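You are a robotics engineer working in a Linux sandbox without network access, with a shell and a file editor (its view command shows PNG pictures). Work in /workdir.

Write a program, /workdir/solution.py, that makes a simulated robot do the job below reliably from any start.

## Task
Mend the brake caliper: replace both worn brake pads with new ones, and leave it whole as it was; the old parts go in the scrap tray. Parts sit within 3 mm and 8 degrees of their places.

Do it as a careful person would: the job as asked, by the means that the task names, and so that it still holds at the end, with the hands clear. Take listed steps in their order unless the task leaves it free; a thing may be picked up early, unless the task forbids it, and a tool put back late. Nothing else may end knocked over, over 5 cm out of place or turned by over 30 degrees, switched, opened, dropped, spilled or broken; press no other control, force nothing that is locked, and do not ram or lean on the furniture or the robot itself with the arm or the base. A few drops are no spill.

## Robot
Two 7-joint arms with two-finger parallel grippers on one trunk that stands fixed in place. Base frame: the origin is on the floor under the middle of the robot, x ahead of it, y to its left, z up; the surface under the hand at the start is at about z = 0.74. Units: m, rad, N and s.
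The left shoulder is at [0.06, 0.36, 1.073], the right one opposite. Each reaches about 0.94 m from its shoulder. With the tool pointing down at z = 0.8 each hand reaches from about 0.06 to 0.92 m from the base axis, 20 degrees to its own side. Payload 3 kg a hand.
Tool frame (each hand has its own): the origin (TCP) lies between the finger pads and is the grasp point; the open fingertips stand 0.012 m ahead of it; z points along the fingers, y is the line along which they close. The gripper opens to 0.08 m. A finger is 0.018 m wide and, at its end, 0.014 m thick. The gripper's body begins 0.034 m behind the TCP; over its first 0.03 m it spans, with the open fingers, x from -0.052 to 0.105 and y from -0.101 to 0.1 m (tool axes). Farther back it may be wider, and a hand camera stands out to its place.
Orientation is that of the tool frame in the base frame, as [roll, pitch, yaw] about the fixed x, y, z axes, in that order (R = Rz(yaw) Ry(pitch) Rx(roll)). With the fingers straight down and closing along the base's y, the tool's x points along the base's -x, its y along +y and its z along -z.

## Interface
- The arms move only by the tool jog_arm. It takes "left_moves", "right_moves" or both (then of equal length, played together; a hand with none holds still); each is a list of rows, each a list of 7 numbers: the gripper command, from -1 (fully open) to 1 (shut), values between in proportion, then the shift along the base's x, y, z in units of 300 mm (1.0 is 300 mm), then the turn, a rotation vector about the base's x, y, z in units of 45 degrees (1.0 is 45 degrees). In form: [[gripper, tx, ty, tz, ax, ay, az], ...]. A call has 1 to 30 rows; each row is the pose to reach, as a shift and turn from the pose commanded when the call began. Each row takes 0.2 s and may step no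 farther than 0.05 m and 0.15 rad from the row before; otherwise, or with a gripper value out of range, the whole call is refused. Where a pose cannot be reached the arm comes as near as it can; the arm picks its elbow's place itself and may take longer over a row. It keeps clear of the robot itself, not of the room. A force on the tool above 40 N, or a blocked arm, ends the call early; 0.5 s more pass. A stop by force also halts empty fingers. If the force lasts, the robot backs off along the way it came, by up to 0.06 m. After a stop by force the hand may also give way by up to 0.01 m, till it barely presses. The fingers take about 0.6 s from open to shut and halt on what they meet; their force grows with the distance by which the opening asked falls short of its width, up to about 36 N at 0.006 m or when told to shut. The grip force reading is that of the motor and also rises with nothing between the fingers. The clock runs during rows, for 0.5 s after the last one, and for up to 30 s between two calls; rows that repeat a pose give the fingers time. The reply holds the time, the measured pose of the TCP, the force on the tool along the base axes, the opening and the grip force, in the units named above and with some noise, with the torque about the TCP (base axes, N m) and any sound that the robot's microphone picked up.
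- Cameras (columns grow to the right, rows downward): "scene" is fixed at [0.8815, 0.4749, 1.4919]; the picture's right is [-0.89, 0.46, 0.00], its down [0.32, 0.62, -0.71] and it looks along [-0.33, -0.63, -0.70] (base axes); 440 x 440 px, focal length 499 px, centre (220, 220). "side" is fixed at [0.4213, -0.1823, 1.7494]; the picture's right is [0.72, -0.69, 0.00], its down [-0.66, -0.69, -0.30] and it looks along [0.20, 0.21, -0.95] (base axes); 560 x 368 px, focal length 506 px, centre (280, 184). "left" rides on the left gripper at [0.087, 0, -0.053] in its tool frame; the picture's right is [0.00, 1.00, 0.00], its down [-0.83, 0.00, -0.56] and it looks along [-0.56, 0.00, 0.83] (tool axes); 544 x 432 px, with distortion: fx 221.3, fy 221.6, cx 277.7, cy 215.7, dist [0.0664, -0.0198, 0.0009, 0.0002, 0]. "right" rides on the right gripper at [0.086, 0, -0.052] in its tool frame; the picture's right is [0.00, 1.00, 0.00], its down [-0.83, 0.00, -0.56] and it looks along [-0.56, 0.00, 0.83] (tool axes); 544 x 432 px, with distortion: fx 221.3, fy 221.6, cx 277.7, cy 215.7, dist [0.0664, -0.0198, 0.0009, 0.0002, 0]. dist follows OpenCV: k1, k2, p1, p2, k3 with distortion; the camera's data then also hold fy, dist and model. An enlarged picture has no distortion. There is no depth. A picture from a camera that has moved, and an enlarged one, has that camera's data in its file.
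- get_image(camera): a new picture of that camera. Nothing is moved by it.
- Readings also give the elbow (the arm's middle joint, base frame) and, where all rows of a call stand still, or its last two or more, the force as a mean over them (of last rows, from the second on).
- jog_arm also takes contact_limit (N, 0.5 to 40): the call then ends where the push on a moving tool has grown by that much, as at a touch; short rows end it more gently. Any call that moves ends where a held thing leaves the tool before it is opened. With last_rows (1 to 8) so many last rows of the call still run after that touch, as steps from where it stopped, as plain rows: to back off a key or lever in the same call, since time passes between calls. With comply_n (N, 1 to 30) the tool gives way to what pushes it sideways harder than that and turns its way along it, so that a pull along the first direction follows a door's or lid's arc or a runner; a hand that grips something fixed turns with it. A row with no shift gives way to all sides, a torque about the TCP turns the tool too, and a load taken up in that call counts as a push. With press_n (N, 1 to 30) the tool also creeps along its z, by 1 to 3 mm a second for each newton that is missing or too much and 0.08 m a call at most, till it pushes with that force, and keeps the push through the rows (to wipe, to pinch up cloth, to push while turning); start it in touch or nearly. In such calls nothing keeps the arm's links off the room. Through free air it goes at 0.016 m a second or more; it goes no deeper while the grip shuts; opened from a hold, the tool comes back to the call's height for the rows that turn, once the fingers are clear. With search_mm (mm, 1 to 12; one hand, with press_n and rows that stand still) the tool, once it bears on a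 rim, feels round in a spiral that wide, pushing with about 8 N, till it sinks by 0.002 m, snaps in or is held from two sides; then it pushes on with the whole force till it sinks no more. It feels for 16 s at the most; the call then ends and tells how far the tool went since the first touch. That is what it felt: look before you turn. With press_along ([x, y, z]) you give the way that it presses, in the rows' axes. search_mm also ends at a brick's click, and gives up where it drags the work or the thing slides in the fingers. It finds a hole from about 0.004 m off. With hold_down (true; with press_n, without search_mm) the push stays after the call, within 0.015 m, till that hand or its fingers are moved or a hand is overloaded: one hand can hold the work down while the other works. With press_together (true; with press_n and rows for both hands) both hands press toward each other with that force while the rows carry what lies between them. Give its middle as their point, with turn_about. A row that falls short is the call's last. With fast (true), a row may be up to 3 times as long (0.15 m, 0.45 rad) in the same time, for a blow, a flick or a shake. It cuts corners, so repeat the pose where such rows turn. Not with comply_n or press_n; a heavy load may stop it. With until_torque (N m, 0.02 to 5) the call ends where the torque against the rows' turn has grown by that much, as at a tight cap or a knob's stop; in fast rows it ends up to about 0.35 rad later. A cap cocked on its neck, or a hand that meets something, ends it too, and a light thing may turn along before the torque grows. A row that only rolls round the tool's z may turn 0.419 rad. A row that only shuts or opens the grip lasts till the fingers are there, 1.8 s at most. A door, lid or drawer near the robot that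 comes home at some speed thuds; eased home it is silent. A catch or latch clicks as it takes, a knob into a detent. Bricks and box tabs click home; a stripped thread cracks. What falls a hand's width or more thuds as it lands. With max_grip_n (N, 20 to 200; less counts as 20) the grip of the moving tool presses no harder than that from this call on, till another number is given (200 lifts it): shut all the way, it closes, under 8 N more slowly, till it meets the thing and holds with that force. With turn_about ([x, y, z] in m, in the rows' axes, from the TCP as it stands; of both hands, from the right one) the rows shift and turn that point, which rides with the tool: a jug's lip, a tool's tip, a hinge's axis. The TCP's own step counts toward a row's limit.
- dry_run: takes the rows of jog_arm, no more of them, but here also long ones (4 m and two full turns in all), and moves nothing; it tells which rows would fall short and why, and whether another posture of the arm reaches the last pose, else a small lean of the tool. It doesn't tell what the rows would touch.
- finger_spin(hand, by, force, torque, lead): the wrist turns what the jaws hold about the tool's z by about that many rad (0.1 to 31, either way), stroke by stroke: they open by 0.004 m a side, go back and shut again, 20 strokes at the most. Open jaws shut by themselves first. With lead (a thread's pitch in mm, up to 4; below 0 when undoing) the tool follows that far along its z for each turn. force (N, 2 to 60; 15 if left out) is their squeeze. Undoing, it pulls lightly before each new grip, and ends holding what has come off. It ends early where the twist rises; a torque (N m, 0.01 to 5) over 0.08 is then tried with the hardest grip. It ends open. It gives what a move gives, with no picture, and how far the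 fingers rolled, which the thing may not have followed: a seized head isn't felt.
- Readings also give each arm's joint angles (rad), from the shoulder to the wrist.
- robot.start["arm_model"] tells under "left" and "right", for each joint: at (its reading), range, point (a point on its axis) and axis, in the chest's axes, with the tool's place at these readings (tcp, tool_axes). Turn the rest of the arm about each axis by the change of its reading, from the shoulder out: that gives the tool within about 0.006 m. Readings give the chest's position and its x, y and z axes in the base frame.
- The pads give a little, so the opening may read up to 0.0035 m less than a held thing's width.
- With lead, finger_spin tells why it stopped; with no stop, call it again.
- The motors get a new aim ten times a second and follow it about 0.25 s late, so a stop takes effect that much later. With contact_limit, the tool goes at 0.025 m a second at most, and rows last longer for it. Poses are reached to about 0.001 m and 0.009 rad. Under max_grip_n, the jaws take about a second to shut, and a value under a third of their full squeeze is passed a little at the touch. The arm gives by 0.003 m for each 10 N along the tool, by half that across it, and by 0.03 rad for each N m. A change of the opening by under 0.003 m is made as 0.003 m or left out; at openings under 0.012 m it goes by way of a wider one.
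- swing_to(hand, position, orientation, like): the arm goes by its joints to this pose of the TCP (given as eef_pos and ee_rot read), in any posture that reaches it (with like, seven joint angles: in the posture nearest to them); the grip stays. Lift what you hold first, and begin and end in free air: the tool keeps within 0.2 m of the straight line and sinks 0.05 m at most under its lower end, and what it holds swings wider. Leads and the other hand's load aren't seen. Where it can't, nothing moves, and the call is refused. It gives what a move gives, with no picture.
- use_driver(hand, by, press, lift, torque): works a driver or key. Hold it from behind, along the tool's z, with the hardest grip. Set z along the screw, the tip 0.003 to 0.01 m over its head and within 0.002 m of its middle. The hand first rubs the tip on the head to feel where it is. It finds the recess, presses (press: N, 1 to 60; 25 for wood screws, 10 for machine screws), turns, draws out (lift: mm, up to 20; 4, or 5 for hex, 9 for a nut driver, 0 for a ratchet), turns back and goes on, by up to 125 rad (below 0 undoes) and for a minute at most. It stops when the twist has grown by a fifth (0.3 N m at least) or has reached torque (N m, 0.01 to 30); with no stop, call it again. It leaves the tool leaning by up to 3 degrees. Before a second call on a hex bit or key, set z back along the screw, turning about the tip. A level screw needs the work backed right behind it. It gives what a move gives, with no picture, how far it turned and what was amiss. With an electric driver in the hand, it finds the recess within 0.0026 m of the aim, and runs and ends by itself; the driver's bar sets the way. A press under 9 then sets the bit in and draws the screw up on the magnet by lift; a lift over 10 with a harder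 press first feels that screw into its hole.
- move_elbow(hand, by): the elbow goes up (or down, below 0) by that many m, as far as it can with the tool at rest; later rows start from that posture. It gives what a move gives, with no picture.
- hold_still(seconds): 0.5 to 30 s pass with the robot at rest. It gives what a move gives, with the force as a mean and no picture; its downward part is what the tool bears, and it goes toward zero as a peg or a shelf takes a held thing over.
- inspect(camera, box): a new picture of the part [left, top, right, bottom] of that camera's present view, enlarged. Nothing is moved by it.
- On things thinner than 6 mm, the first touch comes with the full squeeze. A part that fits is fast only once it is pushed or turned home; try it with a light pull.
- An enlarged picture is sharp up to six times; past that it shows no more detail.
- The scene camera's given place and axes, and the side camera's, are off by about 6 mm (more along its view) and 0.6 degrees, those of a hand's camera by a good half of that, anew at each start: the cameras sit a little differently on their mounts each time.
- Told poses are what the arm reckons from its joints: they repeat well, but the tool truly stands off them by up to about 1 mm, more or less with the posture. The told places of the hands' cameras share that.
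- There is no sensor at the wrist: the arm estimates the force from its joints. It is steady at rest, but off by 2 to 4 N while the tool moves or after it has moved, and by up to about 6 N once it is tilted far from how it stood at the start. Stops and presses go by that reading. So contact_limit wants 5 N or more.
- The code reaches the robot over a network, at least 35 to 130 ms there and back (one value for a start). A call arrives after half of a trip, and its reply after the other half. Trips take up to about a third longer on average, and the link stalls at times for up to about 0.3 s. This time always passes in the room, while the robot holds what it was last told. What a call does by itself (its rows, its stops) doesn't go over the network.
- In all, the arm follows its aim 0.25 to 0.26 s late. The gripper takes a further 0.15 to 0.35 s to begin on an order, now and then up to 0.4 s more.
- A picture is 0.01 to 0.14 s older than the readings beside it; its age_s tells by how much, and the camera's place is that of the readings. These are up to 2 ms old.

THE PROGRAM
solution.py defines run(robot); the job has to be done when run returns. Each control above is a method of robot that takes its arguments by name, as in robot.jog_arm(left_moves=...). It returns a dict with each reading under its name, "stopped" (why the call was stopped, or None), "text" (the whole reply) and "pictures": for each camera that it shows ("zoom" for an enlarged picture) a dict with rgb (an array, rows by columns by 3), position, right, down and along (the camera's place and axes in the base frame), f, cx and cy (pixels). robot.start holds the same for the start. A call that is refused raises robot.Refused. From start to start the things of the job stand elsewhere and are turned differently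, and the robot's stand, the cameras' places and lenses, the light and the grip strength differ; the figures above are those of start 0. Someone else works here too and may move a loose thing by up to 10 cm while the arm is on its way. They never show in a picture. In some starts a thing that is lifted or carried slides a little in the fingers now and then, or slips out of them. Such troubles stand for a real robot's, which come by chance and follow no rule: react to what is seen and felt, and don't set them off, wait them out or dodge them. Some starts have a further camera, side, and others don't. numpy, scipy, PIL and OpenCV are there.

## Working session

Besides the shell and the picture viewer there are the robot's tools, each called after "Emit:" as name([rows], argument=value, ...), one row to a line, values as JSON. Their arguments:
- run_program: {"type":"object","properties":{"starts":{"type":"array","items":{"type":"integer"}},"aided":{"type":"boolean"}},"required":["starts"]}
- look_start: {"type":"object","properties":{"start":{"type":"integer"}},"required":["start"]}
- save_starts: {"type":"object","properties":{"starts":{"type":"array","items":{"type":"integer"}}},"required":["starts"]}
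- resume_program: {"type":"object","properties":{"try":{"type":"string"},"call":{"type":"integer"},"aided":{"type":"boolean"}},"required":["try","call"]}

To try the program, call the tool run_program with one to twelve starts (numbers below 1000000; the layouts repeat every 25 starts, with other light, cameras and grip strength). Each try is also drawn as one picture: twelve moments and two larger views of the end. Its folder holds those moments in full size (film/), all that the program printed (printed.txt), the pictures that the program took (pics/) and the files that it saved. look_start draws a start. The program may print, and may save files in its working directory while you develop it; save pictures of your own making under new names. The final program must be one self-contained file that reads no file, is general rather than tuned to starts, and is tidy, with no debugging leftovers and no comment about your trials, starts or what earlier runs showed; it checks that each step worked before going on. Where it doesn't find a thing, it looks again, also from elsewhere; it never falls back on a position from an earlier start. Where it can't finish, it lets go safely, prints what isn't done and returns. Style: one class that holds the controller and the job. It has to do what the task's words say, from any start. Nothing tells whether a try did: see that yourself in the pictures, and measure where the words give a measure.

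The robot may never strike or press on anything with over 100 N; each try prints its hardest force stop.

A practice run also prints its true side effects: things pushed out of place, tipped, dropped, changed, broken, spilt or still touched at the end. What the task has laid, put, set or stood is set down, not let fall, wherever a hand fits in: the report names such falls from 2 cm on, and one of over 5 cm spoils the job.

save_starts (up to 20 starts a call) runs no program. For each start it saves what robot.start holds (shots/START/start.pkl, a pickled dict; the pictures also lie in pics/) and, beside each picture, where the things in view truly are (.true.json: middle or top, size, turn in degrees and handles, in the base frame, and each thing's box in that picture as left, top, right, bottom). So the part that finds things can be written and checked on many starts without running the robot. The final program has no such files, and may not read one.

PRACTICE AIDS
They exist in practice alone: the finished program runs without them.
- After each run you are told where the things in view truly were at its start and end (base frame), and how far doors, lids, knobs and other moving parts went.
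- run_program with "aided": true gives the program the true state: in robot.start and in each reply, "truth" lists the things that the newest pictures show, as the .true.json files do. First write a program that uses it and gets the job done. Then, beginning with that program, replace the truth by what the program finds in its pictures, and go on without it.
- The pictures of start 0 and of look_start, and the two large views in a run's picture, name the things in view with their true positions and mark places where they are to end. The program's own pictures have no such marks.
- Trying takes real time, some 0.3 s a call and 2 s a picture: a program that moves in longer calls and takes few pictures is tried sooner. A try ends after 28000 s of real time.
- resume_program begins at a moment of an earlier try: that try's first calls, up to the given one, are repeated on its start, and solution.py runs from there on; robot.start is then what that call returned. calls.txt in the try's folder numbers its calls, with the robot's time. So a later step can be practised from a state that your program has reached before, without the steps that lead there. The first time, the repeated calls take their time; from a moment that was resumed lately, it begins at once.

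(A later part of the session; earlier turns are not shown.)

```bash
cd /workdir && sed -n 1,440p job.py
```

```text
"""Replace both worn pads of a brake caliper and put the old ones in the scrap tray.

Lengths are in mm and angles in degrees; a pose is a 4 x 4 matrix. Things are picked out by their
colour and then measured by fitting edge models to the pictures of the hand cameras. The caliper's
frame lies in the middle of its top face, with x along the pad pin, from head to tip.
"""
from contextlib import suppress
from types import SimpleNamespace

import cv2
import numpy as np
from numpy.linalg import inv, norm
from scipy.spatial import ConvexHull
from scipy.spatial.transform import Rotation


# ---------------------------------------------------------------------------------------- poses

def poses(rows):
    """Poses from rows of x, y, z and turns about the fixed x, y, z axes."""
    rows = np.asarray(rows, float)
    result = np.tile(np.eye(4), (len(rows), 1, 1))
    result[:, :3, :3] = Rotation.from_euler('xyz', rows[:, 3:], degrees=True).as_matrix()
    result[:, :3, 3] = rows[:, :3]
    return result


def pose(x=0, y=0, z=0, rx=0, ry=0, rz=0):
    return poses([[x, y, z, rx, ry, rz]])[0]


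def apply(frame, points):
    return np.asarray(points, float) @ frame[:3, :3].T + frame[:3, 3]


def heading(frame):
    """Turn of a frame about the vertical, read from its y axis."""
    return np.degrees(np.arctan2(-frame[0, 1], frame[1, 1]))


def roll(frame):
    """Turn of a frame about its own y axis, away from upright."""
    return np.degrees(np.arctan2(-frame[2, 0], frame[2, 2]))


def difference(target, start):
    """Shift and rotation vector, along the base axes, that take start to target."""
    turn = Rotation.from_matrix(target[:3, :3] @ start[:3, :3].T).as_rotvec(degrees=True)
    return target[:3, 3] - start[:3, 3], turn


def displaced(start, shift, turn):
    result = np.eye(4)
    result[:3, :3] = Rotation.from_rotvec(turn, degrees=True).as_matrix() @ start[:3, :3]
    result[:3, 3] = start[:3, 3] + shift
    return result


def raised(frame, height):
    return pose(z=height) @ frame


def at_level(frame, level):
    return raised(frame, level - frame[2, 3])


def camera_pose(picture):
    axes = np.stack([picture['right'], picture['down'], picture['along']], 1)
    return displaced(np.eye(4), np.asarray(picture['position']) * 1000,
                     Rotation.from_matrix(axes).as_rotvec(degrees=True))


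# --------------------------------------------------------------------------------------- shapes

def prism(outline, axis, low, high):
    return np.concatenate([np.insert(np.asarray(outline, float), axis, end, 1) for end in (low, high)])


def box(xs, ys, zs):
    return np.array([(x, y, z) for x in xs for y in ys for z in zs], float)


def polygon(radius, sides, centre=(0, 0), phase=0):
    angles = np.radians(phase) + 2 * np.pi * np.arange(sides) / sides
    return np.stack([np.cos(angles), np.sin(angles)], 1) * radius + centre


def mirrored(half):
    return np.concatenate([half, np.multiply(half, (-1, 1))])


def rounded(half_x, half_y, radius, steps=3):
    """Rectangle with each corner cut in so many steps."""
    corner = polygon(radius, 4 * steps, (half_x - radius, half_y - radius))[:steps + 1]
    return mirrored(np.concatenate([corner, corner * (1, -1)]))


def slab(half_x, half_y, radius, bottom, top, edge):
    """Rounded block whose top edge is rounded too."""
    levels = [(0, bottom), (0, top - edge), (0.3 * edge, top - 0.3 * edge), (edge, top)]
    return np.concatenate([np.insert(rounded(half_x - inset, half_y - inset, radius - inset), 2, z, 1)
                           for inset, z in levels])


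def shape(sharp=(), smooth=(), bulk=(), lines=()):
    """Edge model of convex solids, each given by its corners.

    Sharp solids show their outline and their creases, smooth ones their outline alone, and bulk
    only hides what lies behind it. Lines are edges that show from everywhere.
    """
    hulls = [ConvexHull(corners) for corners in (*sharp, *smooth, *bulk)]
    planes = [np.unique(hull.equations.round(5), axis=0) for hull in hulls]
    edges = [(*np.asarray(ends, float), np.zeros(3), np.zeros(3), False) for ends in lines]
    for number, hull in enumerate(hulls[:len(sharp) + len(smooth)]):
        for face, corner in np.argwhere(hull.neighbors > np.arange(len(hull.neighbors))[:, None]):
            one, other = hull.equations[[face, hull.neighbors[face, corner]], :3]
            if one @ other < 0.9995:
                ends = hull.points[np.delete(hull.simplices[face], corner)]
                edges.append((*ends, one, other, number < len(sharp) and one @ other < 0.8))
    samples = []
    for start, end, one, other, crease in edges:
        length = norm(end - start)
        count = int(3 * np.sqrt(length))
        samples += [(*start + (end - start) * (k + 0.5) / count, *(end - start) / length,
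                     *one, *other, crease) for k in range(count)]
    table = np.reshape(samples, (-1, 13))
    touching = sum((table[:, :3] @ faces[:, :3].T + faces[:, 3]).max(1) < 0.02 for faces in planes)
    table = table[np.broadcast_to(touching, len(table)) < 2]
    return SimpleNamespace(points=table[:, :3], directions=table[:, 3:6], planes=planes,
                           normals=table[:, 6:12].reshape(-1, 2, 3), creases=table[:, 12] > 0)


def pad_shape(face, *bulk):
    """Origin in the backing plate, level with the caliper's top when seated; the lining faces +x."""
    plate = prism(mirrored([(21.95, -2), (21.95, -35.2), (19.5, -37.7)]), 0, -1.77, 1.77)
    tab = prism(mirrored([(6, 19), (9.95, 15), (9.95, -2.2)]), 0, -1.77, 1.77)
    hole = prism(polygon(4.37, 12, (0, 9.2)), 0, -1.83, 1.83)
    lining = prism([(1.8, -33), (face, -34), (face, -7.7), (1.8, -6.7)], 1, -17.6, 17.6)
    return shape(sharp=[plate, tab, hole, lining], bulk=bulk)


def touches(body, placed, points, margin):
    local = apply(inv(placed), points)
    return any((local @ faces[:, :3].T + faces[:, 3]).max(1).min() < margin for faces in body.planes)


def finger_edges(width):
    edges = [[(8.96, 9.31, -4), (8.96, 9.31, 7)], [(8.96, 14.25, -4), (8.96, 14.16, 7)],
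             [(7, 8.17, -5.43), (-7, 8.17, -5.43)], [(6.71, 1.5, 11.49), (6.71, 12, 11.49)],
             [(-8.54, 1.5, -5.43), (-8.54, 7, -5.43)]]
    return shape(lines=[np.add(edge, (0, width / 2, 0)) * (1, side, 1) for edge in edges for side in SIDES])


def gripper_bulk(width):
    tip = box((-9, 9), (0, 15), (-6, 12.2))
    root = prism([(7.5, -5), (17, -5), (28, -22), (28, -36), (16, -36)], 0, -10, 10)
    fingers = [(solid + (0, width / 2, 0)) * (1, side, 1) for solid in (tip, root) for side in SIDES]
    return shape(bulk=[*fingers, box((-30, 19), (-105, 105), (-90, -33))])


SIDES = (-1, 1)
HOSE = [box(*3 * [(-7, 7)]) + point for point in ((64, 44, -30), (81, 97, -66), (98, 166, -66))]
CALIPER = shape(
    sharp=[*(prism(polygon(4.17, 6, (48 * i, 72.9 * j), 30), 2, -62.55, -58.5) for i in SIDES for j in SIDES),
           *(prism(polygon(5.8, 6, (32 * i, -9.95)), 0, -47.4, -44) for i in SIDES),
           *(prism(mirrored([(5.07, -0.1), (6.6, -4.7), (6.6, -13)]), 1, 20.4 * i, 22.65 * i) for i in SIDES),
           *(prism(mirrored([(3.5, 16.2), (6.53, 13.2), (6.53, 0.05)]), 0, 17 * i, 24 * i) for i in SIDES),
           prism(polygon(4.3, 12, (0, 9)), 0, -24.1, -24.05)],
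    smooth=[slab(59.9, 84.75, 10, -68.4, -62.6, 0.25)],
    bulk=[*(prism(mirrored([(46, 12.2 * i), (46, 35 * i), (37.5, 43.5 * i)])[:, ::-1], 2, -30, -0.1) for i in SIDES),
          *(box((-12.2, 12.2), (22.7 * i, 45.6 * i), (-30, -0.2)) for i in SIDES),
          prism(rounded(43.6, 46.1, 8.4, 1), 2, -50, -22), box((-8, 14), (-64, 64), (-62.5, -24)),
          box((24, 38), (-45, -32), (-1, 18)), box((-47, 47), (-17, 17), (-42, -8)),
          box((-43, 43), (-37, 37), (-54, -22)), np.concatenate(HOSE[:2]), np.concatenate(HOSE[1:])])
COVER = shape(smooth=[prism(rounded(41.9, 30.96, 4, 1), 2, 0, 21), slab(41.65, 30.83, 3.75, 21.05, 24.2, 0.85),
                      slab(21.3, 6.2, 1.5, 24.2, 35.3, 0.7)],
              lines=box((-38.9, 38.9), (-28, 28), (-0.05,))[[(0, 1), (1, 3), (3, 2), (2, 0)], :])
PIN = shape(sharp=[prism(polygon(5.95, 12), 0, -12.4, 0)],
            smooth=[np.concatenate([prism(polygon(2.52, 12), 0, -0.1, 46.6), prism(polygon(0.96, 12), 0, 49, 50)])])
SPRING = shape(
    sharp=[prism(np.multiply([(12.1, 1.9), (14, 9.9), (17, 13), (23.1, 13), (26.1, 9.9), (26.1, 1.9)], (i, 1)),
                 0, -6.55, 6.55) for i in SIDES],
    smooth=[box((-6.55, 6.55), (-26, 26), (0, 2))])
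WORN_PAD, NEW_PAD = pad_shape(3.9), pad_shape(7.34)
RACKED_PAD = pad_shape(7.34, box((-8, 14), (-27, 27), (-46, -20)))
TRAY = shape(sharp=[prism(rounded(65, 85, 10), 2, 0, 28)])


# --------------------------------------------------------------------------------------- vision

def project(view, points):
    """Pixels of points given in the camera's frame."""
    return points[..., :2] / np.maximum(points[..., 2:], 1) * view.focal + view.centre


def hidden(body, placed, points, eye, margin):
    """Which of the points the body hides from the eye."""
    points, eye = apply(inv(placed), points), apply(inv(placed), eye)
    result = np.zeros(len(points), bool)
    for faces in body.planes:
        slope = (eye - points) @ faces[:, :3].T + 1e-12
        cut = (margin - points @ faces[:, :3].T - faces[:, 3]) / slope
        result |= np.where(slope < 0, cut, 0).max(1).clip(0) < np.where(slope > 0, cut, 1).min(1).clip(None, 1)
    return result


def visible_edges(view, body, placed, others):
    """Points and directions, in the body's frame, of the edges that show in the view."""
    eye = view.eye[:3, 3]
    rays = apply(inv(placed), eye) - body.points
    rays /= norm(rays, axis=1, keepdims=True)
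    facing = np.einsum('nkj,nj->nk', body.normals, rays)
    shown = (facing.prod(1) <= 0) | (body.creases & (facing.min(1) > 0.15))
    shown &= np.abs((body.directions * rays).sum(1)) < 0.995
    pixels = project(view, apply(inv(view.eye) @ placed, body.points))
    shown &= ((pixels > 5) & (pixels < np.subtract(view.rgb.shape[1::-1], 6))).all(1)
    for other, where, margin in [(body, placed, -0.03), *((*other, 0.3) for other in others)]:
        shown[shown] = ~hidden(other, where, apply(placed, body.points[shown]), eye, margin)
    return body.points[shown], body.directions[shown]


def edge_pixels(view, points, directions, seen):
    """Pixels and unit tangents of edge samples whose frame has the pose `seen` in the camera."""
    pixels = project(view, apply(seen, points))
    tangents = project(view, apply(seen, points + 0.1 * directions)) - pixels
    return pixels, tangents / (norm(tangents, axis=1, keepdims=True) + 1e-9)


def edge_map(view, blur):
    """Edge strength and direction (as a doubled angle), spread over about `blur` pixels."""
    blur = max(round(blur), 0.5)
    if blur not in view.maps:
        gx, gy = cv2.Sobel(view.soft, -1, 1, 0) / 8, cv2.Sobel(view.soft, -1, 0, 1) / 8
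        doubled = np.dstack([(gx * gx - gy * gy).sum(2), 2 * (gx * gy).sum(2)])
        doubled = cv2.GaussianBlur(doubled, (0, 0), 1.0)
        doubled /= norm(doubled, axis=2, keepdims=True) + 0.06
        view.maps[blur] = np.pad(cv2.GaussianBlur(doubled, (0, 0), blur), ((1, 1), (1, 1), (0, 0)))
    return view.maps[blur]


def edge_scores(view, body, others, typical, trials, blur):
    """How well (up to 1) the body's edges lie on those of the picture, for poses near a typical one."""
    points, directions = visible_edges(view, body, typical, others)
    stride = len(points) // 200 + 1
    points, directions = points[::stride], directions[::stride]
    seen = inv(view.eye) @ typical
    _, tangents = edge_pixels(view, points, directions, seen)
    doubled = 2 * np.arctan2(tangents[:, 0], -tangents[:, 1])
    field = edge_map(view, blur * view.focal / max(seen[2, 3], 50))
    trials = (inv(view.eye) @ trials).astype(np.float32)
    placed = (trials[:, :3, :3] @ points.T.astype(np.float32) + trials[:, :3, 3:]).transpose(0, 2, 1)
    pixels = np.rint(project(view, placed) + 1).astype(int)
    found = field[pixels[..., 1].clip(0, len(field) - 1), pixels[..., 0].clip(0, field.shape[1] - 1)]
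    return (found[..., 0] @ np.cos(doubled) + found[..., 1] @ np.sin(doubled)) / (len(points) + 10)


def nearest_edges(view, points, directions, seen, radius):
    """For each edge sample the picture's edge within about `radius` mm: pixel, normal per mm, weight."""
    pixels, tangents = edge_pixels(view, points, directions, seen)
    normals = tangents[:, ::-1] * (-1, 1)
    scale = view.focal / np.median(apply(seen, points)[:, 2])
    reach = int(np.ceil(max(2, radius * scale))) + 1
    across, along = np.arange(-reach - 1, reach + 2), np.arange(-3, 4)
    grid = (pixels[:, None, None] + across[:, None, None] * normals[:, None, None]
            + along[:, None] * tangents[:, None, None])
    strips = cv2.remap(view.soft, grid.reshape(len(points), -1, 2).astype(np.float32), None,
                       cv2.INTER_LINEAR, borderMode=cv2.BORDER_REPLICATE)
    profile = strips.reshape(len(points), len(across), len(along), 3).mean(2)
    slope = norm(profile[:, 2:] - profile[:, :-2], axis=2) / 2
    before, here, after, across = slope[:, :-2], slope[:, 1:-1], slope[:, 2:], across[2:-2]
    merit = ((here >= after) & (here > before)) * np.sqrt(here) * np.exp(-0.5 * (across / (0.6 * reach)) ** 2)
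    best = np.arange(len(points)), merit.argmax(1)
    fraction = 0.5 * (before - after)[best] / np.minimum((before - 2 * here + after)[best], -1e-6)
    weights = np.clip((here[best] - 0.08) / 0.4, 0, 1) * (merit[best] > 0)
    return pixels + (across[best[1]] + fraction.clip(-1, 1))[:, None] * normals, normals / scale, weights


def refine(sights, place, start, sigma):
    """Robust least squares that lays model edges on picture edges.

    A sight is a view with edge points and directions; place(x) gives each sight's pose in its
    camera. The parameters x are expected within about sigma of zero.
    """
    x, prior = np.array(start, float), 1 / np.maximum(sigma, 1e-3) ** 2
    used = [k for k, (_, points, _) in enumerate(sights) if len(points)]
    for radius in (1.0, 0.7, 0.5, 0.4) if used else ():
        matches = [nearest_edges(*sights[k], place(x)[k], radius) for k in used]

        def misfit(values):
            seen = place(values)
            return np.concatenate([((project(sights[k][0], apply(seen[k], sights[k][1])) - pixels) * normals).sum(1)
                                   for k, (pixels, normals, _) in zip(used, matches)])

        errors, step = misfit(x), np.zeros(len(x))
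        slopes = np.stack([(misfit(x + nudge) - errors) / 1e-3 for nudge in 1e-3 * np.eye(len(x))], 1)
        strengths = np.concatenate([weights for _, _, weights in matches]) / 0.4 ** 2
        for _ in range(6):
            weighted = slopes.T * strengths / (1 + ((errors + slopes @ step) / (0.4 * radius)) ** 2) ** 2
            step = np.linalg.solve(weighted @ slopes + np.diag(prior), -weighted @ errors - prior * x)
        x += step
    return x


def fit(looks, guess, pivot, spread):
    """Pose that best explains the looks (view, body, things in the way), and its score.

    It is sought within +-spread of the guess: three shifts along and three turns about the axes
    of the pivot frame.
    """
    spread, local = np.array(spread, float), inv(pivot) @ guess
    size = norm(apply(local, looks[0][1].points), axis=1).mean()
    unit = np.repeat([1, np.degrees(1 / size)], 3)
    random = np.random.default_rng(0)

    def placed(rows):
        return pivot @ poses(rows) @ local

    def rate(rows, typical, blur):
        scores = np.mean([edge_scores(*look, placed([typical])[0], placed(rows), blur) for look in looks], 0)
        return scores * (1 - 0.02 * ((rows / np.maximum(spread, 1e-3)) ** 2).sum(1))

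    volume = np.prod(np.maximum(spread / unit, 1))
    count = int(np.clip(min(6 * volume, 600 * volume ** 0.43), 300, 400000))
    trials = random.uniform(-1, 1, (count, 6)) * spread
    scores = np.concatenate([rate(batch, np.zeros(6), 1.2) for batch in np.array_split(trials, count // 20000 + 1)])
    ranked, results = trials[np.argsort(-scores)[:5000]], []
    while len(ranked) and len(results) < 6 + count // 25000:
        best = ranked[0]
        ranked = ranked[norm((ranked - best) / unit, axis=1) > 3]
        for blur in (1.0, 0.6, 0.35, 0.2):
            trials = best + random.normal(size=(400, 6)) * np.minimum(1.2 * blur * unit, spread / 2)
            trials = np.vstack([best, trials.clip(-spread, spread)])
            scores = rate(trials, best, blur)
            best = trials[scores.argmax()]
        results.append((scores.max(), best))
    best = max(results, key=lambda result: result[0])[1]
    sights = [(view, *visible_edges(view, body, placed([best])[0], others)) for view, body, others in looks]
    best = refine(sights, lambda x: [inv(look[0].eye) @ placed([x])[0] for look in looks], best, spread / 2)
    return placed([best])[0], rate(best[None], best, 0)[0]


def make_view(picture, arm, width):
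    """An enlarged picture with the arm's best knowledge of where its camera and fingers were."""
    told = camera_pose(picture)
    return SimpleNamespace(
        rgb=picture['rgb'], soft=cv2.GaussianBlur(np.sqrt(picture['rgb'].astype(np.float32) + 4), (0, 0), 0.7),
        maps={}, focal=picture['f'], centre=np.array([picture['cx'], picture['cy']]) - 0.5,
        told=told, eye=told @ arm.camera_error, tool=told @ inv(arm.mount), width=width)


def sampled(view, image, points):
    """Values of an image at those of the points that lie in the view."""
    pixels = np.rint(project(view, apply(inv(view.eye), points))).astype(int)
    columns, rows = pixels[((pixels >= 0) & (pixels < image.shape[1::-1])).all(1)].T
    return image[rows, columns]


def tints(view, bench):
    """Blueness and redness of each pixel, taken against those of the bench in front of the robot."""
    logs = np.log(cv2.GaussianBlur(view.rgb, (0, 0), 0.8) + 4.0)
    logs -= np.median(sampled(view, logs, box(range(480, 680, 10), range(-600, 600, 10), (bench,))), 0)
    return np.dstack([logs[..., 2] - logs[..., 0], logs[..., 0] - logs[..., 1]])


def likeness(tint, colours):
    """How near (up to 1) a tint comes to one of these colours."""
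    return np.max([np.exp(-(norm(tint - hue, axis=-1) / (0.12 + 0.2 * norm(hue))) ** 2) for hue in colours], 0)


def patches(view, colours, grid, areas):
    """Middles of the patches of these colours on a level grid of 1 mm, if their area is within limits."""
    pixels = project(view, apply(inv(view.eye), grid)).astype(np.float32)
    plan, found = cv2.blur(cv2.remap(likeness(view.tint, colours), pixels, None, cv2.INTER_LINEAR), (3, 3)), []
    for least in (0.55, 0.25):
        for outline in cv2.findContours(np.uint8(plan > least), cv2.RETR_EXTERNAL, cv2.CHAIN_APPROX_SIMPLE)[0]:
            (column, row), sides, _ = cv2.minAreaRect(outline)
            spot = grid[0, 0] + (column, row, 0)
            if areas[0] < np.prod(sides) < areas[1] and all(norm(spot - other) > 8 for other in found):
                found.append(spot)
    return found


def right_side_up(view, placed):
    """Whether a new pad shows grey where this pose turns its lining to the camera, and blue where it does not."""
    red, _, blue = sampled(view, view.rgb, apply(placed, box((1.8,), range(-9, 10), range(-26, -14)))).sum(0)
    return (blue < 1.3 * red) == (apply(inv(placed), view.eye[:3, 3])[0] > 0)


def gripper_in(view):
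    return gripper_bulk(view.width), view.tool


def calibrate(finger_views, caliper_views, guess, bodies):
    """True pose of a hand camera within its told pose, and the caliper's pose as that arm sees it."""
    first = finger_views[0]
    looks = [(view, finger_edges(view.width), []) for view in finger_views]
    apparent, finger_score = fit(looks, first.tool, first.tool, (9, 9, 12, 0, 0, 0))
    shift = (inv(first.told) @ first.tool @ inv(apparent) @ first.eye)[:3, 3]
    for view in finger_views + caliper_views:
        view.eye = view.told @ pose(*shift)
    sights = [(view, *visible_edges(view, body, view.tool, [])) for view, body, _ in looks]

    def blockers(view, body, where):
        return [gripper_in(view), *((other, where @ seat) for other, seat in bodies if other is not body)]

    looks = [(view, CALIPER, blockers(view, CALIPER, guess)) for view in caliper_views]
    rough, caliper_score = fit(looks, guess, guess, (9, 9, 9, 0, 0, 3))
    seats = [(view, body, seat) for view in caliper_views for body, seat in bodies if body is CALIPER or body is COVER]
    sights += [(view, *visible_edges(view, body, rough @ seat, blockers(view, body, rough)))
               for view, body, seat in seats]

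    def place(x):
        error, caliper = pose(*x[:6]), rough @ pose(*x[6:9], rz=x[9])
        return ([inv(view.told @ error) @ view.tool for view in finger_views]
                + [inv(view.told @ error) @ caliper @ seat for view, _, seat in seats])

    x = refine(sights, place, np.r_[shift, np.zeros(7)], np.array([4, 4, 4, 0.25, 0.25, 0.25, 3, 3, 3, 1]))
    return pose(*x[:6]), rough @ pose(*x[6:9], rz=x[9]), min(finger_score, caliper_score)


# --------------------------------------------------------------------------------------- things

DOWN = pose(ry=180)             # the tool with its fingers down, closing along y
UP = np.array([0.0, 0.0, 1.0])
SHOULDER = np.array([60, 360])  # the left one, seen from above
AHEAD = (650, 0)                # where the search for the caliper begins
BENCH_BELOW = 70                # the bench lies so far under the caliper's top
LANE = -125                     # loads cross the bench so far in front of the caliper's middle
CLEARING = pose(-205, 50, -BENCH_BELOW)     # open bench, where a fallen part is taken to be gripped anew
PAD_FOOT = (0, 0, -37.7)
FINGERTIPS = box((-8.75, 8.75), (-10, 10), (12,))
HAND = np.concatenate([box(range(-30, 31, 10), range(-100, 101, 10), (-34, -64)),
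                       box((-53,), range(-100, 101, 10), (-47, -64)), box((60, 105), range(-40, 41, 10), (-57,)),
                       *(np.insert(polygon(55, 16), 2, z, 1) for z in range(-80, -260, -20))])
BACKSTAGE = shape(bulk=[prism([(105, -70), (205, 200), (400, 200), (400, -70)], 1, -400, 400)])  # keep out
TRAY_WALLS = shape(bulk=[*(box((52 * i, 73 * i), (-90, 90), (-5, 28)) for i in SIDES),     # with room to spare
                         *(box((-70, 70), (72 * i, 93 * i), (-5, 28)) for i in SIDES)])
ASKEW = (15, 15, 12, 22, 28, 24)    # how far a part that has fallen is sought from its last place
ALL_ROUND, HALF_ROUND = range(0, 360, 30), range(-75, 90, 30)
ATTEMPTS, SEARCHES = 20, 3      # how often a step is begun, and a lost part sought, at the most
```

```bash
cd /workdir && sed -n 440,860p job.py
```

```text
ATTEMPTS, SEARCHES = 20, 3      # how often a step is begun, and a lost part sought, at the most

# Blueness and redness against the bench.
STEEL_BLUE, BRIGHT_BLUE, RED, GREY, RUST = (0.93, -0.47), (1.35, -0.55), (-0.55, 0.62), (0.38, -0.15), (-0.2, 0.15)


def thing(name, body, middle, radius, colours, areas, rests, turns, seen=0.38, **more):
    """Description and state of a thing.

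    Rests are the ways it can lie on the bench, each a body as it shows there and its pose over
    the spot; turns are the headings to try; seen is the least edge score that counts as a find.
    """
    return SimpleNamespace(name=name, body=body, shown=body, middle=middle, radius=radius, colours=colours,
                           areas=areas, rests=rests, turns=turns, seen=seen, pose=None, near=AHEAD, seated=False,
                           dropped=False, searches=0, decoys=[], **more)


def loose_part(*description, seat, grip, depth, width, opening, lift=35, strays=(np.eye(4),), **more):
    """A thing that has a seat on the caliper.

    It is taken with the TCP `depth` above its grip point, where it is `width` wide, and comes
    free after its lift. Strays are the ways it may have turned or shifted when it was dropped.
    """
    return thing(*description, seat=seat, grip=grip, depth=depth, width=width, opening=opening, lift=lift,
                 strays=strays, in_hand=None, park=None, misses=0, **more)


def pad(name, body, lining, colours, rests, side, **more):
    rests = [*rests, *((body, pose(z=height, ry=angle) @ pose(z=12))
                       for height, angle in ((1.77, -90), (lining, 90), (26, 0), (22, -45), (22, 45)))]
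    tipped = [pose(0, -12 * way, -6, rx=42 * way) @ pose(z=12) for way in SIDES]
    return loose_part(name, body, (0, 0, -12), 50, colours, (200, 5000), rests, ALL_ROUND, side=side,
                      seat=pose(9.75 * side, rz=90 + 90 * side), grip=(0, 0, 15.5), depth=0, width=19.5,
                      opening=30, lift=60, strays=[pose(), *tipped], **more)


def middle_of(item, where=None):
    return apply(item.pose if where is None else where, item.middle)


def wrapped(angle, centre):
    return (angle - centre + 180) % 360 - 180 + centre


class CaliperRepair:
    """Drives the two arms through the repair. A step that fails raises RuntimeError."""

    def __init__(self, robot):
        self.robot, self.reply, self.troubles = robot, robot.start, (RuntimeError, ValueError, robot.Refused)
        self.left, self.right = self.arms = self.make_arm('left', 1), self.make_arm('right', -1)
        self.bench, self.work_area = 740.0, ((400, 950), (-480, 480))
        self.caliper = thing('caliper', CALIPER, (0, 0, -64), 130, [STEEL_BLUE], (9000, 40000),
                             [(CALIPER, pose(z=BENCH_BELOW))], (-25, 0, 25))
        self.tray = thing('scrap tray', TRAY, (0, 0, 20), 130, [RED], (9000, 45000), [(TRAY, pose())],
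                          HALF_ROUND, seen=0.58)
        tumbles = [pose(z=height, rx=rx, ry=ry) @ pose(z=-18) for height, rx, ry in (
            (18, 0, 0), (17.3, 0, 180), (19, -25, 180), (19, 25, 180), (42, 0, -90), (42, 0, 90))]
        self.cover = loose_part('dust cover', COVER, (0, 0, 18), 70, [GREY], (1500, 14000),
                                [(COVER, tumbled) for tumbled in tumbles], HALF_ROUND, seat=pose(),
                                grip=(0, 0, 12), depth=6, width=61.6, opening=80)
        self.pin = loose_part('pad pin', PIN, (18, 0, 0), 50, [GREY], (150, 1500), [(PIN, pose(-18, 0, 5.5, ry=4))],
                              ALL_ROUND, seat=pose(-24.5, 0, 9), grip=(-10.5, 0, 0), depth=7.3, width=10.7,
                              opening=14, strays=[pose(), pose(-20), pose(-40)])
        rolls = [pose(z=6.5, ry=angle) @ pose(z=-6.5) for angle in (0, 90, -90, 180)]
        self.spring = loose_part('pad spring', SPRING, (0, 0, 6.5), 50, [GREY], (250, 2500),
                                 [(SPRING, rolled) for rolled in rolls], HALF_ROUND, seat=pose(), grip=(0, 0, 6.5),
                                 depth=10.5, width=52.6, opening=66, strays=rolls)
        self.worn = [pad(f'{name} worn pad', WORN_PAD, 3.9, [GREY, RUST], [], side, seen=0.33)
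                     for name, side in (('near', -1), ('far', 1))]
        tab_only = NEW_PAD, pose(7, 0, 1.77, ry=-90)    # lining up, a new pad shows blue just at its tab
        self.new = [pad(f'{name} new pad', NEW_PAD, 7.34, [BRIGHT_BLUE], [(RACKED_PAD, pose(z=46)), tab_only], side)
                    for name, side in (('far', 1), ('near', -1))]
        self.pads = self.worn + self.new
        self.parts = [self.cover, self.pin, self.spring, *self.pads]
        for part in self.parts:
            part.seated = part not in self.new

    def make_arm(self, name, side):
        picture = self.robot.start['pictures'][name]
        arm = SimpleNamespace(name=name, side=side, lens=picture, opening=80, held=None, held_width=0,
                              grip=None, lean=0, camera_error=np.eye(4), caliper=None)
        arm.aim = self.tool(arm)
        arm.mount = inv(arm.aim) @ camera_pose(picture)
        return arm

    # ----------------------------------------------------------------------------------- motion

    def tool(self, arm):
        return pose(*np.multiply(self.reply[f'{arm.name}_eef_pos'], 1000),
                    *np.degrees(self.reply[f'{arm.name}_ee_rot']))

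    def width(self, arm):
        return self.reply[f'{arm.name}_grip_width'] * 1000

    @staticmethod
    def rows(arm, targets):
        """Rows for the robot, in which a turn goes on past half a circle instead of jumping back."""
        rows, last = [], np.zeros(3)
        for target in targets:
            shift, turn = difference(target, arm.aim)
            last = turn * (1 - 360 / norm(turn)) if norm(turn - last) > 180 else turn
            rows.append([1 - arm.opening / 40, *map(float, shift / 300), *map(float, last / 45)])
        return {f'{arm.name}_moves': rows}

    def detour(self, arm, target):
        """The pose halfway, if one is needed to turn the wrist the way that it has room for."""
        start, end = (wrapped(heading(frame), -72 * arm.side) for frame in (arm.aim, target))
        x, y, z = (arm.aim[:3, 3] + target[:3, 3]) / 2
        return [pose(x, y, max(z, self.safe_level(arm)), rz=(start + end) / 2) @ DOWN] * int(abs(end - start) > 120)

    def reaches(self, arm, *targets):
        path = [*self.detour(arm, targets[0]), *targets]
        return 'fall short' not in self.robot.dry_run(**self.rows(arm, path))['text']

    def move(self, arm, target, step=40, hold=0, **options):
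        """Go straight, `step` mm a row. Tells whether a touch (contact_limit) ended the move."""
        shift, turn = difference(target, arm.aim)
        count = max(1, int(np.ceil(max(norm(shift) / step, norm(turn) / 7.5))))
        path = [displaced(arm.aim, shift * k / count, turn * k / count) for k in range(1, count + 1)]
        path += [target] * hold
        for first in range(0, len(path), 30):
            self.reply = self.robot.jog_arm(**self.rows(arm, path[first:first + 30]), **options)
            stopped, short = self.reply['stopped'], 'out of reach' in self.reply['text']
            arm.aim = self.tool(arm) if stopped or short else path[first:first + 30][-1]
            if stopped and 'left the tool' not in stopped and 'contact_limit' in options:
                return True
            if stopped and ('left the tool' not in stopped or arm.held):
                raise RuntimeError(stopped)
            if stopped or short:
                break
        return False

    def shift(self, arm, vector, **options):
        return self.move(arm, pose(*vector) @ arm.aim, **options)

    def approach(self, arm, target, way):
        """Come up to the target along a way, taking out the error that friction leaves."""
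        error = np.zeros((2, 3))
        for back in (8, 4, 0):
            wanted = pose(*-way * back) @ target
            self.move(arm, displaced(wanted, *error), step=20)
            error += 0.7 * np.array(difference(wanted, self.tool(arm)))
            if norm(error[0]) > 4:
                raise RuntimeError('the hand falls short of its aim')
        return displaced(target, *error)

    def open_to(self, arm, opening):
        arm.opening = opening
        self.move(arm, arm.aim, hold=3)

    @staticmethod
    def hang(arm, tool):
        """How far the hand and what it holds reach below the TCP."""
        load = apply(arm.held.in_hand, arm.held.body.points) if arm.held else FINGERTIPS
        return tool[2, 3] - apply(tool, np.concatenate([FINGERTIPS, HAND, load]))[:, 2].min()

    def safe_level(self, arm, by_caliper=True):
        """Height of the TCP at which the hand and its load clear the caliper, or else the loose things."""
        height = BENCH_BELOW + (48 if self.cover.seated else 32) if by_caliper else 45
        return self.bench + height + max(self.hang(arm, arm.aim), self.hang(arm, DOWN))

    def route(self, arm, target):
        """Waypoints from above the tool to above the target. A load goes low along the lane, over bare bench."""
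        ends = arm.aim, target
        if not arm.held:
            return [at_level(end, max(self.safe_level(arm), target[2, 3], end[2, 3])) for end in ends]
        places = [apply(inv(arm.caliper), end[:3, 3]) for end in ends]
        low = self.safe_level(arm, norm(difference(*ends)[1]) > 30)
        levels = [max(end[2, 3], self.safe_level(arm) if x > LANE + 25 and abs(y) < 150 else low)
                  for end, (x, y, _) in zip(ends, places)]
        if abs(places[0][1] - places[1][1]) < 100:
            return [at_level(end, max(levels)) for end in ends]
        legs = []
        for end, (x, _, _), level in zip(ends, places, levels):
            front = pose(*arm.caliper[:3, 0] * min(0, LANE - x)) @ end
            legs.append([at_level(end, level), at_level(front, level), at_level(front, low)])
        return legs[0] + legs[1][::-1]

    def mind_elbow(self, arm):
        """Raise the elbow if it has swung out past the hand, and past the shoulder or to the work area's left end."""
        limit = min(SHOULDER[1] + 22, self.work_area[1][1] - 65 if arm is self.left else np.inf)
        if self.reply[f'{arm.name}_elbow'][1] * 1000 * arm.side > max(limit, arm.aim[1, 3] * arm.side):
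            self.reply = self.robot.move_elbow(hand=arm.name, by=0.1)
            arm.aim = self.tool(arm)

    def glide(self, arm, target, **options):
        """Move through free air. A wide tilt or turn, which can throw the elbow out, is made in stages."""
        start, (shift, turn) = arm.aim, difference(target, arm.aim)
        stages = 1 + int(max(norm(turn[:2]) / 15, abs(turn[2]) / 50))
        for share in np.linspace(0, 1, stages + 1)[1:]:
            goal = displaced(start, shift * share, turn * share)
            if self.move(arm, goal, step=40 if norm(shift[:2]) > 20 else 18, **options):
                raise RuntimeError('the hand met something on its way')
            self.mind_elbow(arm)

    def travel(self, arm, target, wary=False):
        """Rise, cross over and come down; if wary, slowly and ready to stop at a touch."""
        shift, turn = difference(target, arm.aim)
        waypoints = self.route(arm, target) if norm(shift[:2]) > 20 or norm(turn) > 30 else []
        for waypoint in (*waypoints, target):
            for goal in (*self.detour(arm, waypoint), waypoint):
                if norm(difference(goal, arm.aim)) > (0.01 if goal is target else 2):
                    self.glide(arm, goal, **({'contact_limit': 12} if wary and goal is target else {}))

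    def with_room(self, arm, part, pivot, offset, floor, opening):
        """Tool pose at an offset from a pivot, with the fingers and their load above the floor; or None.

        It is slanted about the pivot's y axis as little as keeps the hand within reach, and clear
        of the bench, of what stands at its back and of all things but the part.
        """
        fingers = box((-5, 5), np.multiply(SIDES, opening / 2 + 7), (8, -2, -12))
        obstacles = [(BACKSTAGE, arm.caliper), *self.things_around(arm, part)]
        if self.tray.pose is not None:
            obstacles.append((TRAY_WALLS, self.tray.pose))
        outward = pivot[:2, 3] - SHOULDER * (1, arm.side)
        most = np.clip((norm(outward) - 340) / 450, 0.06, 0.46)    # pointing farther out would flip the wrist over
        for slant in sorted(range(-180, 180, 6), key=abs):
            target = pivot @ pose(ry=slant) @ offset
            target = raised(target, max(0, floor + self.hang(arm, target) - target[2, 3]))
            points = apply(target, np.concatenate([fingers, HAND, HAND - (0, 0, 24), HAND - (0, 0, 48)]))
            if (target[2, 2] < -0.25 and target[:2, 2] @ outward < most * norm(outward)
                    and apply(target, HAND)[:, 2].min() > floor + 2
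                    and not any(touches(*other, points, 2.5) for other in obstacles)
                    and self.reaches(arm, target @ pose(z=-26), target)):
                return target
        return None

    def stand_by(self, arm):
        """Take the hand up and aside. If its wrist has flipped over, it swings back into its first posture."""
        target = pose(450, self.caliper.pose[1, 3] + 340 * arm.side, self.bench + 300) @ DOWN
        if self.flipped(arm):
            self.move(arm, at_level(arm.aim, target[2, 3]))
            self.reply = self.robot.swing_to(hand=arm.name, position=list(target[:3, 3] / 1000),
                                             orientation=[np.pi, 0, np.pi],
                                             like=self.robot.start[f'{arm.name}_joint angles'])
            arm.aim = self.tool(arm)
        self.travel(arm, target)

    def flipped(self, arm):
        return abs(self.reply[f'{arm.name}_joint angles'][4]) > 1.9

    def use(self, arm):
        """Get an arm ready for work, with the other one out of the way."""
        self.stand_by(self.right if arm is self.left else self.left)
        if self.flipped(arm):
            self.stand_by(arm)
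        if arm.caliper is None:
            self.prepare(arm)

    # ----------------------------------------------------------------------------------- seeing

    def look(self, arm, point=None, radius=0):
        """An enlarged picture of what lies within the radius of a point, or the whole view."""
        size = np.array(arm.lens['rgb'].shape[1::-1])
        centre, half = size / 2, size * 0.49
        if point is not None:
            seen = apply(inv(self.tool(arm) @ arm.mount @ arm.camera_error), point)
            scale = arm.lens['f'] / max(seen[2], 30)
            half = size * np.clip(radius * scale / size[1], 0.085, 0.49)
            centre = np.clip(seen[:2] * scale + (arm.lens['cx'], arm.lens['cy']), half, size - half)
        reply = self.robot.inspect(camera=arm.name, box=[*map(float, centre - half), *map(float, centre + half)])
        return make_view(reply['pictures']['zoom'], arm, self.width(arm))

    def place_of(self, arm, item, caliper=None):
        """Where the arm expects a thing; None if that is not known."""
        if caliper is None:
            caliper = self.caliper.pose if arm.caliper is None else arm.caliper
        if item is self.caliper:
            return caliper
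        if item is arm.held:
            return self.tool(arm) @ item.in_hand
        return caliper @ item.seat if item.seated else item.pose

    def things_around(self, arm, item, caliper=None):
        """Bodies and poses of the caliper and its parts, but for this one."""
        things = [(other.body, self.place_of(arm, other, caliper))
                  for other in (self.caliper, *self.parts) if other is not item]
        return [(body, where) for body, where in things if where is not None]

    def measure(self, arm, view, item, guess, spread, pivot=None, body=None):
        """Pose and score of a thing near the guess. Turns are about its middle unless a pivot is given."""
        others = [gripper_in(view), *self.things_around(arm, item, guess if item is self.caliper else None)]
        if pivot is None:
            pivot = pose(*middle_of(item, guess), rz=heading(guess))
        found, score = fit([(view, body or item.body, others)], guess, pivot, spread)
        if item in self.pads:
            eye = apply(inv(found), view.eye[:3, 3])
            edge_on = abs(eye[0]) < 0.25 * norm(eye)
            twin = any(norm(middle_of(other) - middle_of(item, found)) < 8
                       for other in self.pads if other is not item and other.pose is not None)
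            score *= not (edge_on or twin)
        return found, score

    def likely(self, arm, view, part, body, placed):
        """Whether a fallen part at this pose would be mostly in the whole view, and its colour shows there."""
        shown, whole = (len(visible_edges(view, body, placed, others)[0])
                        for others in ([gripper_in(view), *self.things_around(arm, part)], []))
        inside = sampled(view, view.tint, apply(placed, 0.7 * body.points + 0.3 * body.points.mean(0)))
        return (shown > whole / 2 and len(inside) > 0.75 * len(body.points)
                and likeness(np.median(inside, 0), part.colours) > 0.07
                and all(norm(middle_of(part, placed) - decoy) > 20 for decoy in part.decoys)
                and (body is not NEW_PAD or right_side_up(view, placed)))

    def recognise(self, arm, item, spot, overview):
        """Score, pose and body that best explain what shows at a spot, of the ways the thing can rest there."""
        view = self.look(arm, spot, item.radius * 1.3)
        eye, floor, best = view.eye[:3, 3], self.bench, (0, None, None)

        def sighted(level):
            return eye + (spot - eye) * (level - eye[2]) / (spot[2] - eye[2])

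        if item.dropped and norm(apply(inv(arm.caliper), sighted(floor + BENCH_BELOW + 8))[:2]) < 52:
            floor += BENCH_BELOW
        spread = (item.radius / 4, item.radius / 4, *((10, 4, 23) if item.dropped else (4, 0, 4)), 16)
        for body, rest in item.rests if item.dropped else item.rests[:1]:
            x, y, _ = sighted(floor + middle_of(item, rest)[2])
            for turn in item.turns if best[0] < 0.65 else ():
                found, score = self.measure(arm, view, item, pose(x, y, floor, rz=turn) @ rest, spread, body=body)
                if score > best[0] and (not item.dropped or self.likely(arm, overview, item, body, found)):
                    best = score, found, body
        return best

    def scan(self, arm, item):
        """Look for a thing in the arm's whole view, first near its last place, and not where others lie."""
        level = self.bench + middle_of(item, item.rests[0][1])[2]
        grid = np.stack(np.meshgrid(*(np.arange(*limits) for limits in self.work_area), level), -1)[:, :, 0]
        view = self.look(arm)
        view.tint = tints(view, self.bench)
        spots = patches(view, item.colours, grid, item.areas)
        for part in self.parts:
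            if part is not item and part is not arm.held and part.pose is not None:
                place = project(view, apply(inv(view.eye), middle_of(part)))
                spots = [spot for spot in spots if norm(project(view, apply(inv(view.eye), spot)) - place) > 25]
        spots.sort(key=lambda spot: norm(spot[:2] - item.near[:2]))
        best = 0
        for spot in spots[:5]:
            score, found, body = self.recognise(arm, item, spot, view)
            merit = score - norm(spot[:2] - item.near[:2]) / 2500
            if score > item.seen + 0.05 and merit > best:
                best, item.pose, item.shown = merit, found, body
            if best > item.seen + 0.12:
                break
        return best > 0

    def find(self, arm, item, examine):
        """Examine a thing at its last place; if it is not there, look for it from several sides."""
        item.pose = self.place_of(arm, item)
        if item.pose is not None:
            if examine(arm, item):
                return
            item.near, item.seated = middle_of(item), False
        for dx, dy in ((-40, 0), (-110, 90), (-110, -90), (-170, 0), (0, 60), (0, -60)):
            eyrie = pose(max(item.near[0] + dx, 420), item.near[1] + dy, self.bench + 190) @ DOWN
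            if self.reaches(arm, eyrie):
                self.travel(arm, eyrie)
                if self.scan(arm, item) and examine(arm, item):
                    return
        item.pose, item.dropped, item.searches, item.decoys = None, item in self.parts, item.searches + 1, []
        raise RuntimeError(f'the {item.name} is nowhere to be seen')

    def survey(self):
        """Find the caliper, moving the hands only if it does not show from where they are, and note the tray."""
        if not any(self.scan(arm, self.caliper) for arm in self.arms):
            self.travel(self.left, pose(450, 380, self.bench + 310) @ DOWN)
            self.find(self.right, self.caliper, self.scan)
        x, y, top = self.caliper.pose[:3, 3]
        self.bench, self.work_area = top - BENCH_BELOW, ((x - 262, x + 100), (y - 480, y + 480))
        self.tray.near = (x, y - 250)
        for part in self.parts:
            part.pose, part.near = self.place_of(self.left, part), (x, y + 230)
        self.scan(self.right, self.tray)

    def prepare(self, arm):
        """Calibrate the arm's camera on its own fingers and on the caliper."""
        caliper = self.caliper.pose
        arm.lean = next((lean for lean in (0, 8, 16) if self.reaches(
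            arm, *(caliper @ pose(25, 0, z, ry=-lean) @ DOWN for z in (90, 15)))), 24)
        bodies = [(CALIPER, pose()), *((part.body, part.seat) for part in self.parts if part.seated)]
        for back in (150, 190, 120):
            self.travel(arm, caliper @ pose(-back, 90 * arm.side, 100) @ DOWN)
            finger_views, caliper_views, mounts = [], [], []
            for opening in (18, 45, 72):
                self.open_to(arm, opening)
                finger_views.append(self.look(arm, arm.aim[:3, 3], 22 + 0.45 * opening))
                mounts.append(inv(self.tool(arm)) @ finger_views[-1].told)
            for offset in ((-40, 70 * arm.side, 80), (-40, -30 * arm.side, 80), (0, 0, 70)):
                self.move(arm, caliper @ pose(*offset, ry=-arm.lean) @ DOWN, hold=1)
                caliper_views.append(self.look(arm, apply(caliper, (0, 0, -20)), 90))
                mounts.append(inv(self.tool(arm)) @ caliper_views[-1].told)
            mean = np.mean([difference(mount, arm.mount) for mount in mounts], 0)
            arm.mount = displaced(arm.mount, *mean)
            for view in finger_views + caliper_views:
                view.tool = view.told @ inv(arm.mount)
            camera_error, found, score = calibrate(finger_views, caliper_views, caliper, bodies)
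            if score > self.caliper.seen:
                arm.camera_error, arm.caliper, self.caliper.pose = camera_error, found, found
                self.bench = found[2, 3] - BENCH_BELOW
                return
        raise RuntimeError(f'the {arm.name} camera could not be calibrated')

    def choose_parking(self, arm):
        """Pick bare spots of the bench, with room for the hand, for the parts that go back in."""
        self.travel(arm, arm.caliper @ pose(-150, 240 * arm.side, 120) @ DOWN)
        view = self.look(arm)
        bare, square = norm(tints(view, self.bench), axis=2) < 0.3, box(range(-40, 41, 4), range(-40, 41, 4), (0,))
        spots = [arm.caliper @ pose(-185, y * arm.side, -BENCH_BELOW) for y in (280, 190, 370, 100, 10)]
        spots.sort(key=lambda spot: sampled(view, bare, apply(spot, square)).sum() < 0.9 * len(square))
        self.spring.park, self.pin.park, self.cover.park = spots[:3]

    def measure_grip(self, arm, view=None):
        """Find how the held part sits in the fingers now."""
        part = arm.held
        view = view or self.look(arm, middle_of(part, self.place_of(arm, part)), part.radius)
        guess = view.tool @ part.in_hand
        found, score = self.measure(arm, view, part, guess, (6, 1, 7, 2, 14, 2), view.tool)
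        if score < part.seen + 0.15:
            wider = self.measure(arm, view, part, guess, (14, 1.5, 14, 4, 45, 5), view.tool)
            found, score = wider if wider[1] > score + 0.03 else (found, score)
        if score < part.seen:
            raise RuntimeError(f'the {part.name} does not show in the fingers')
        part.in_hand = inv(view.tool) @ found
```

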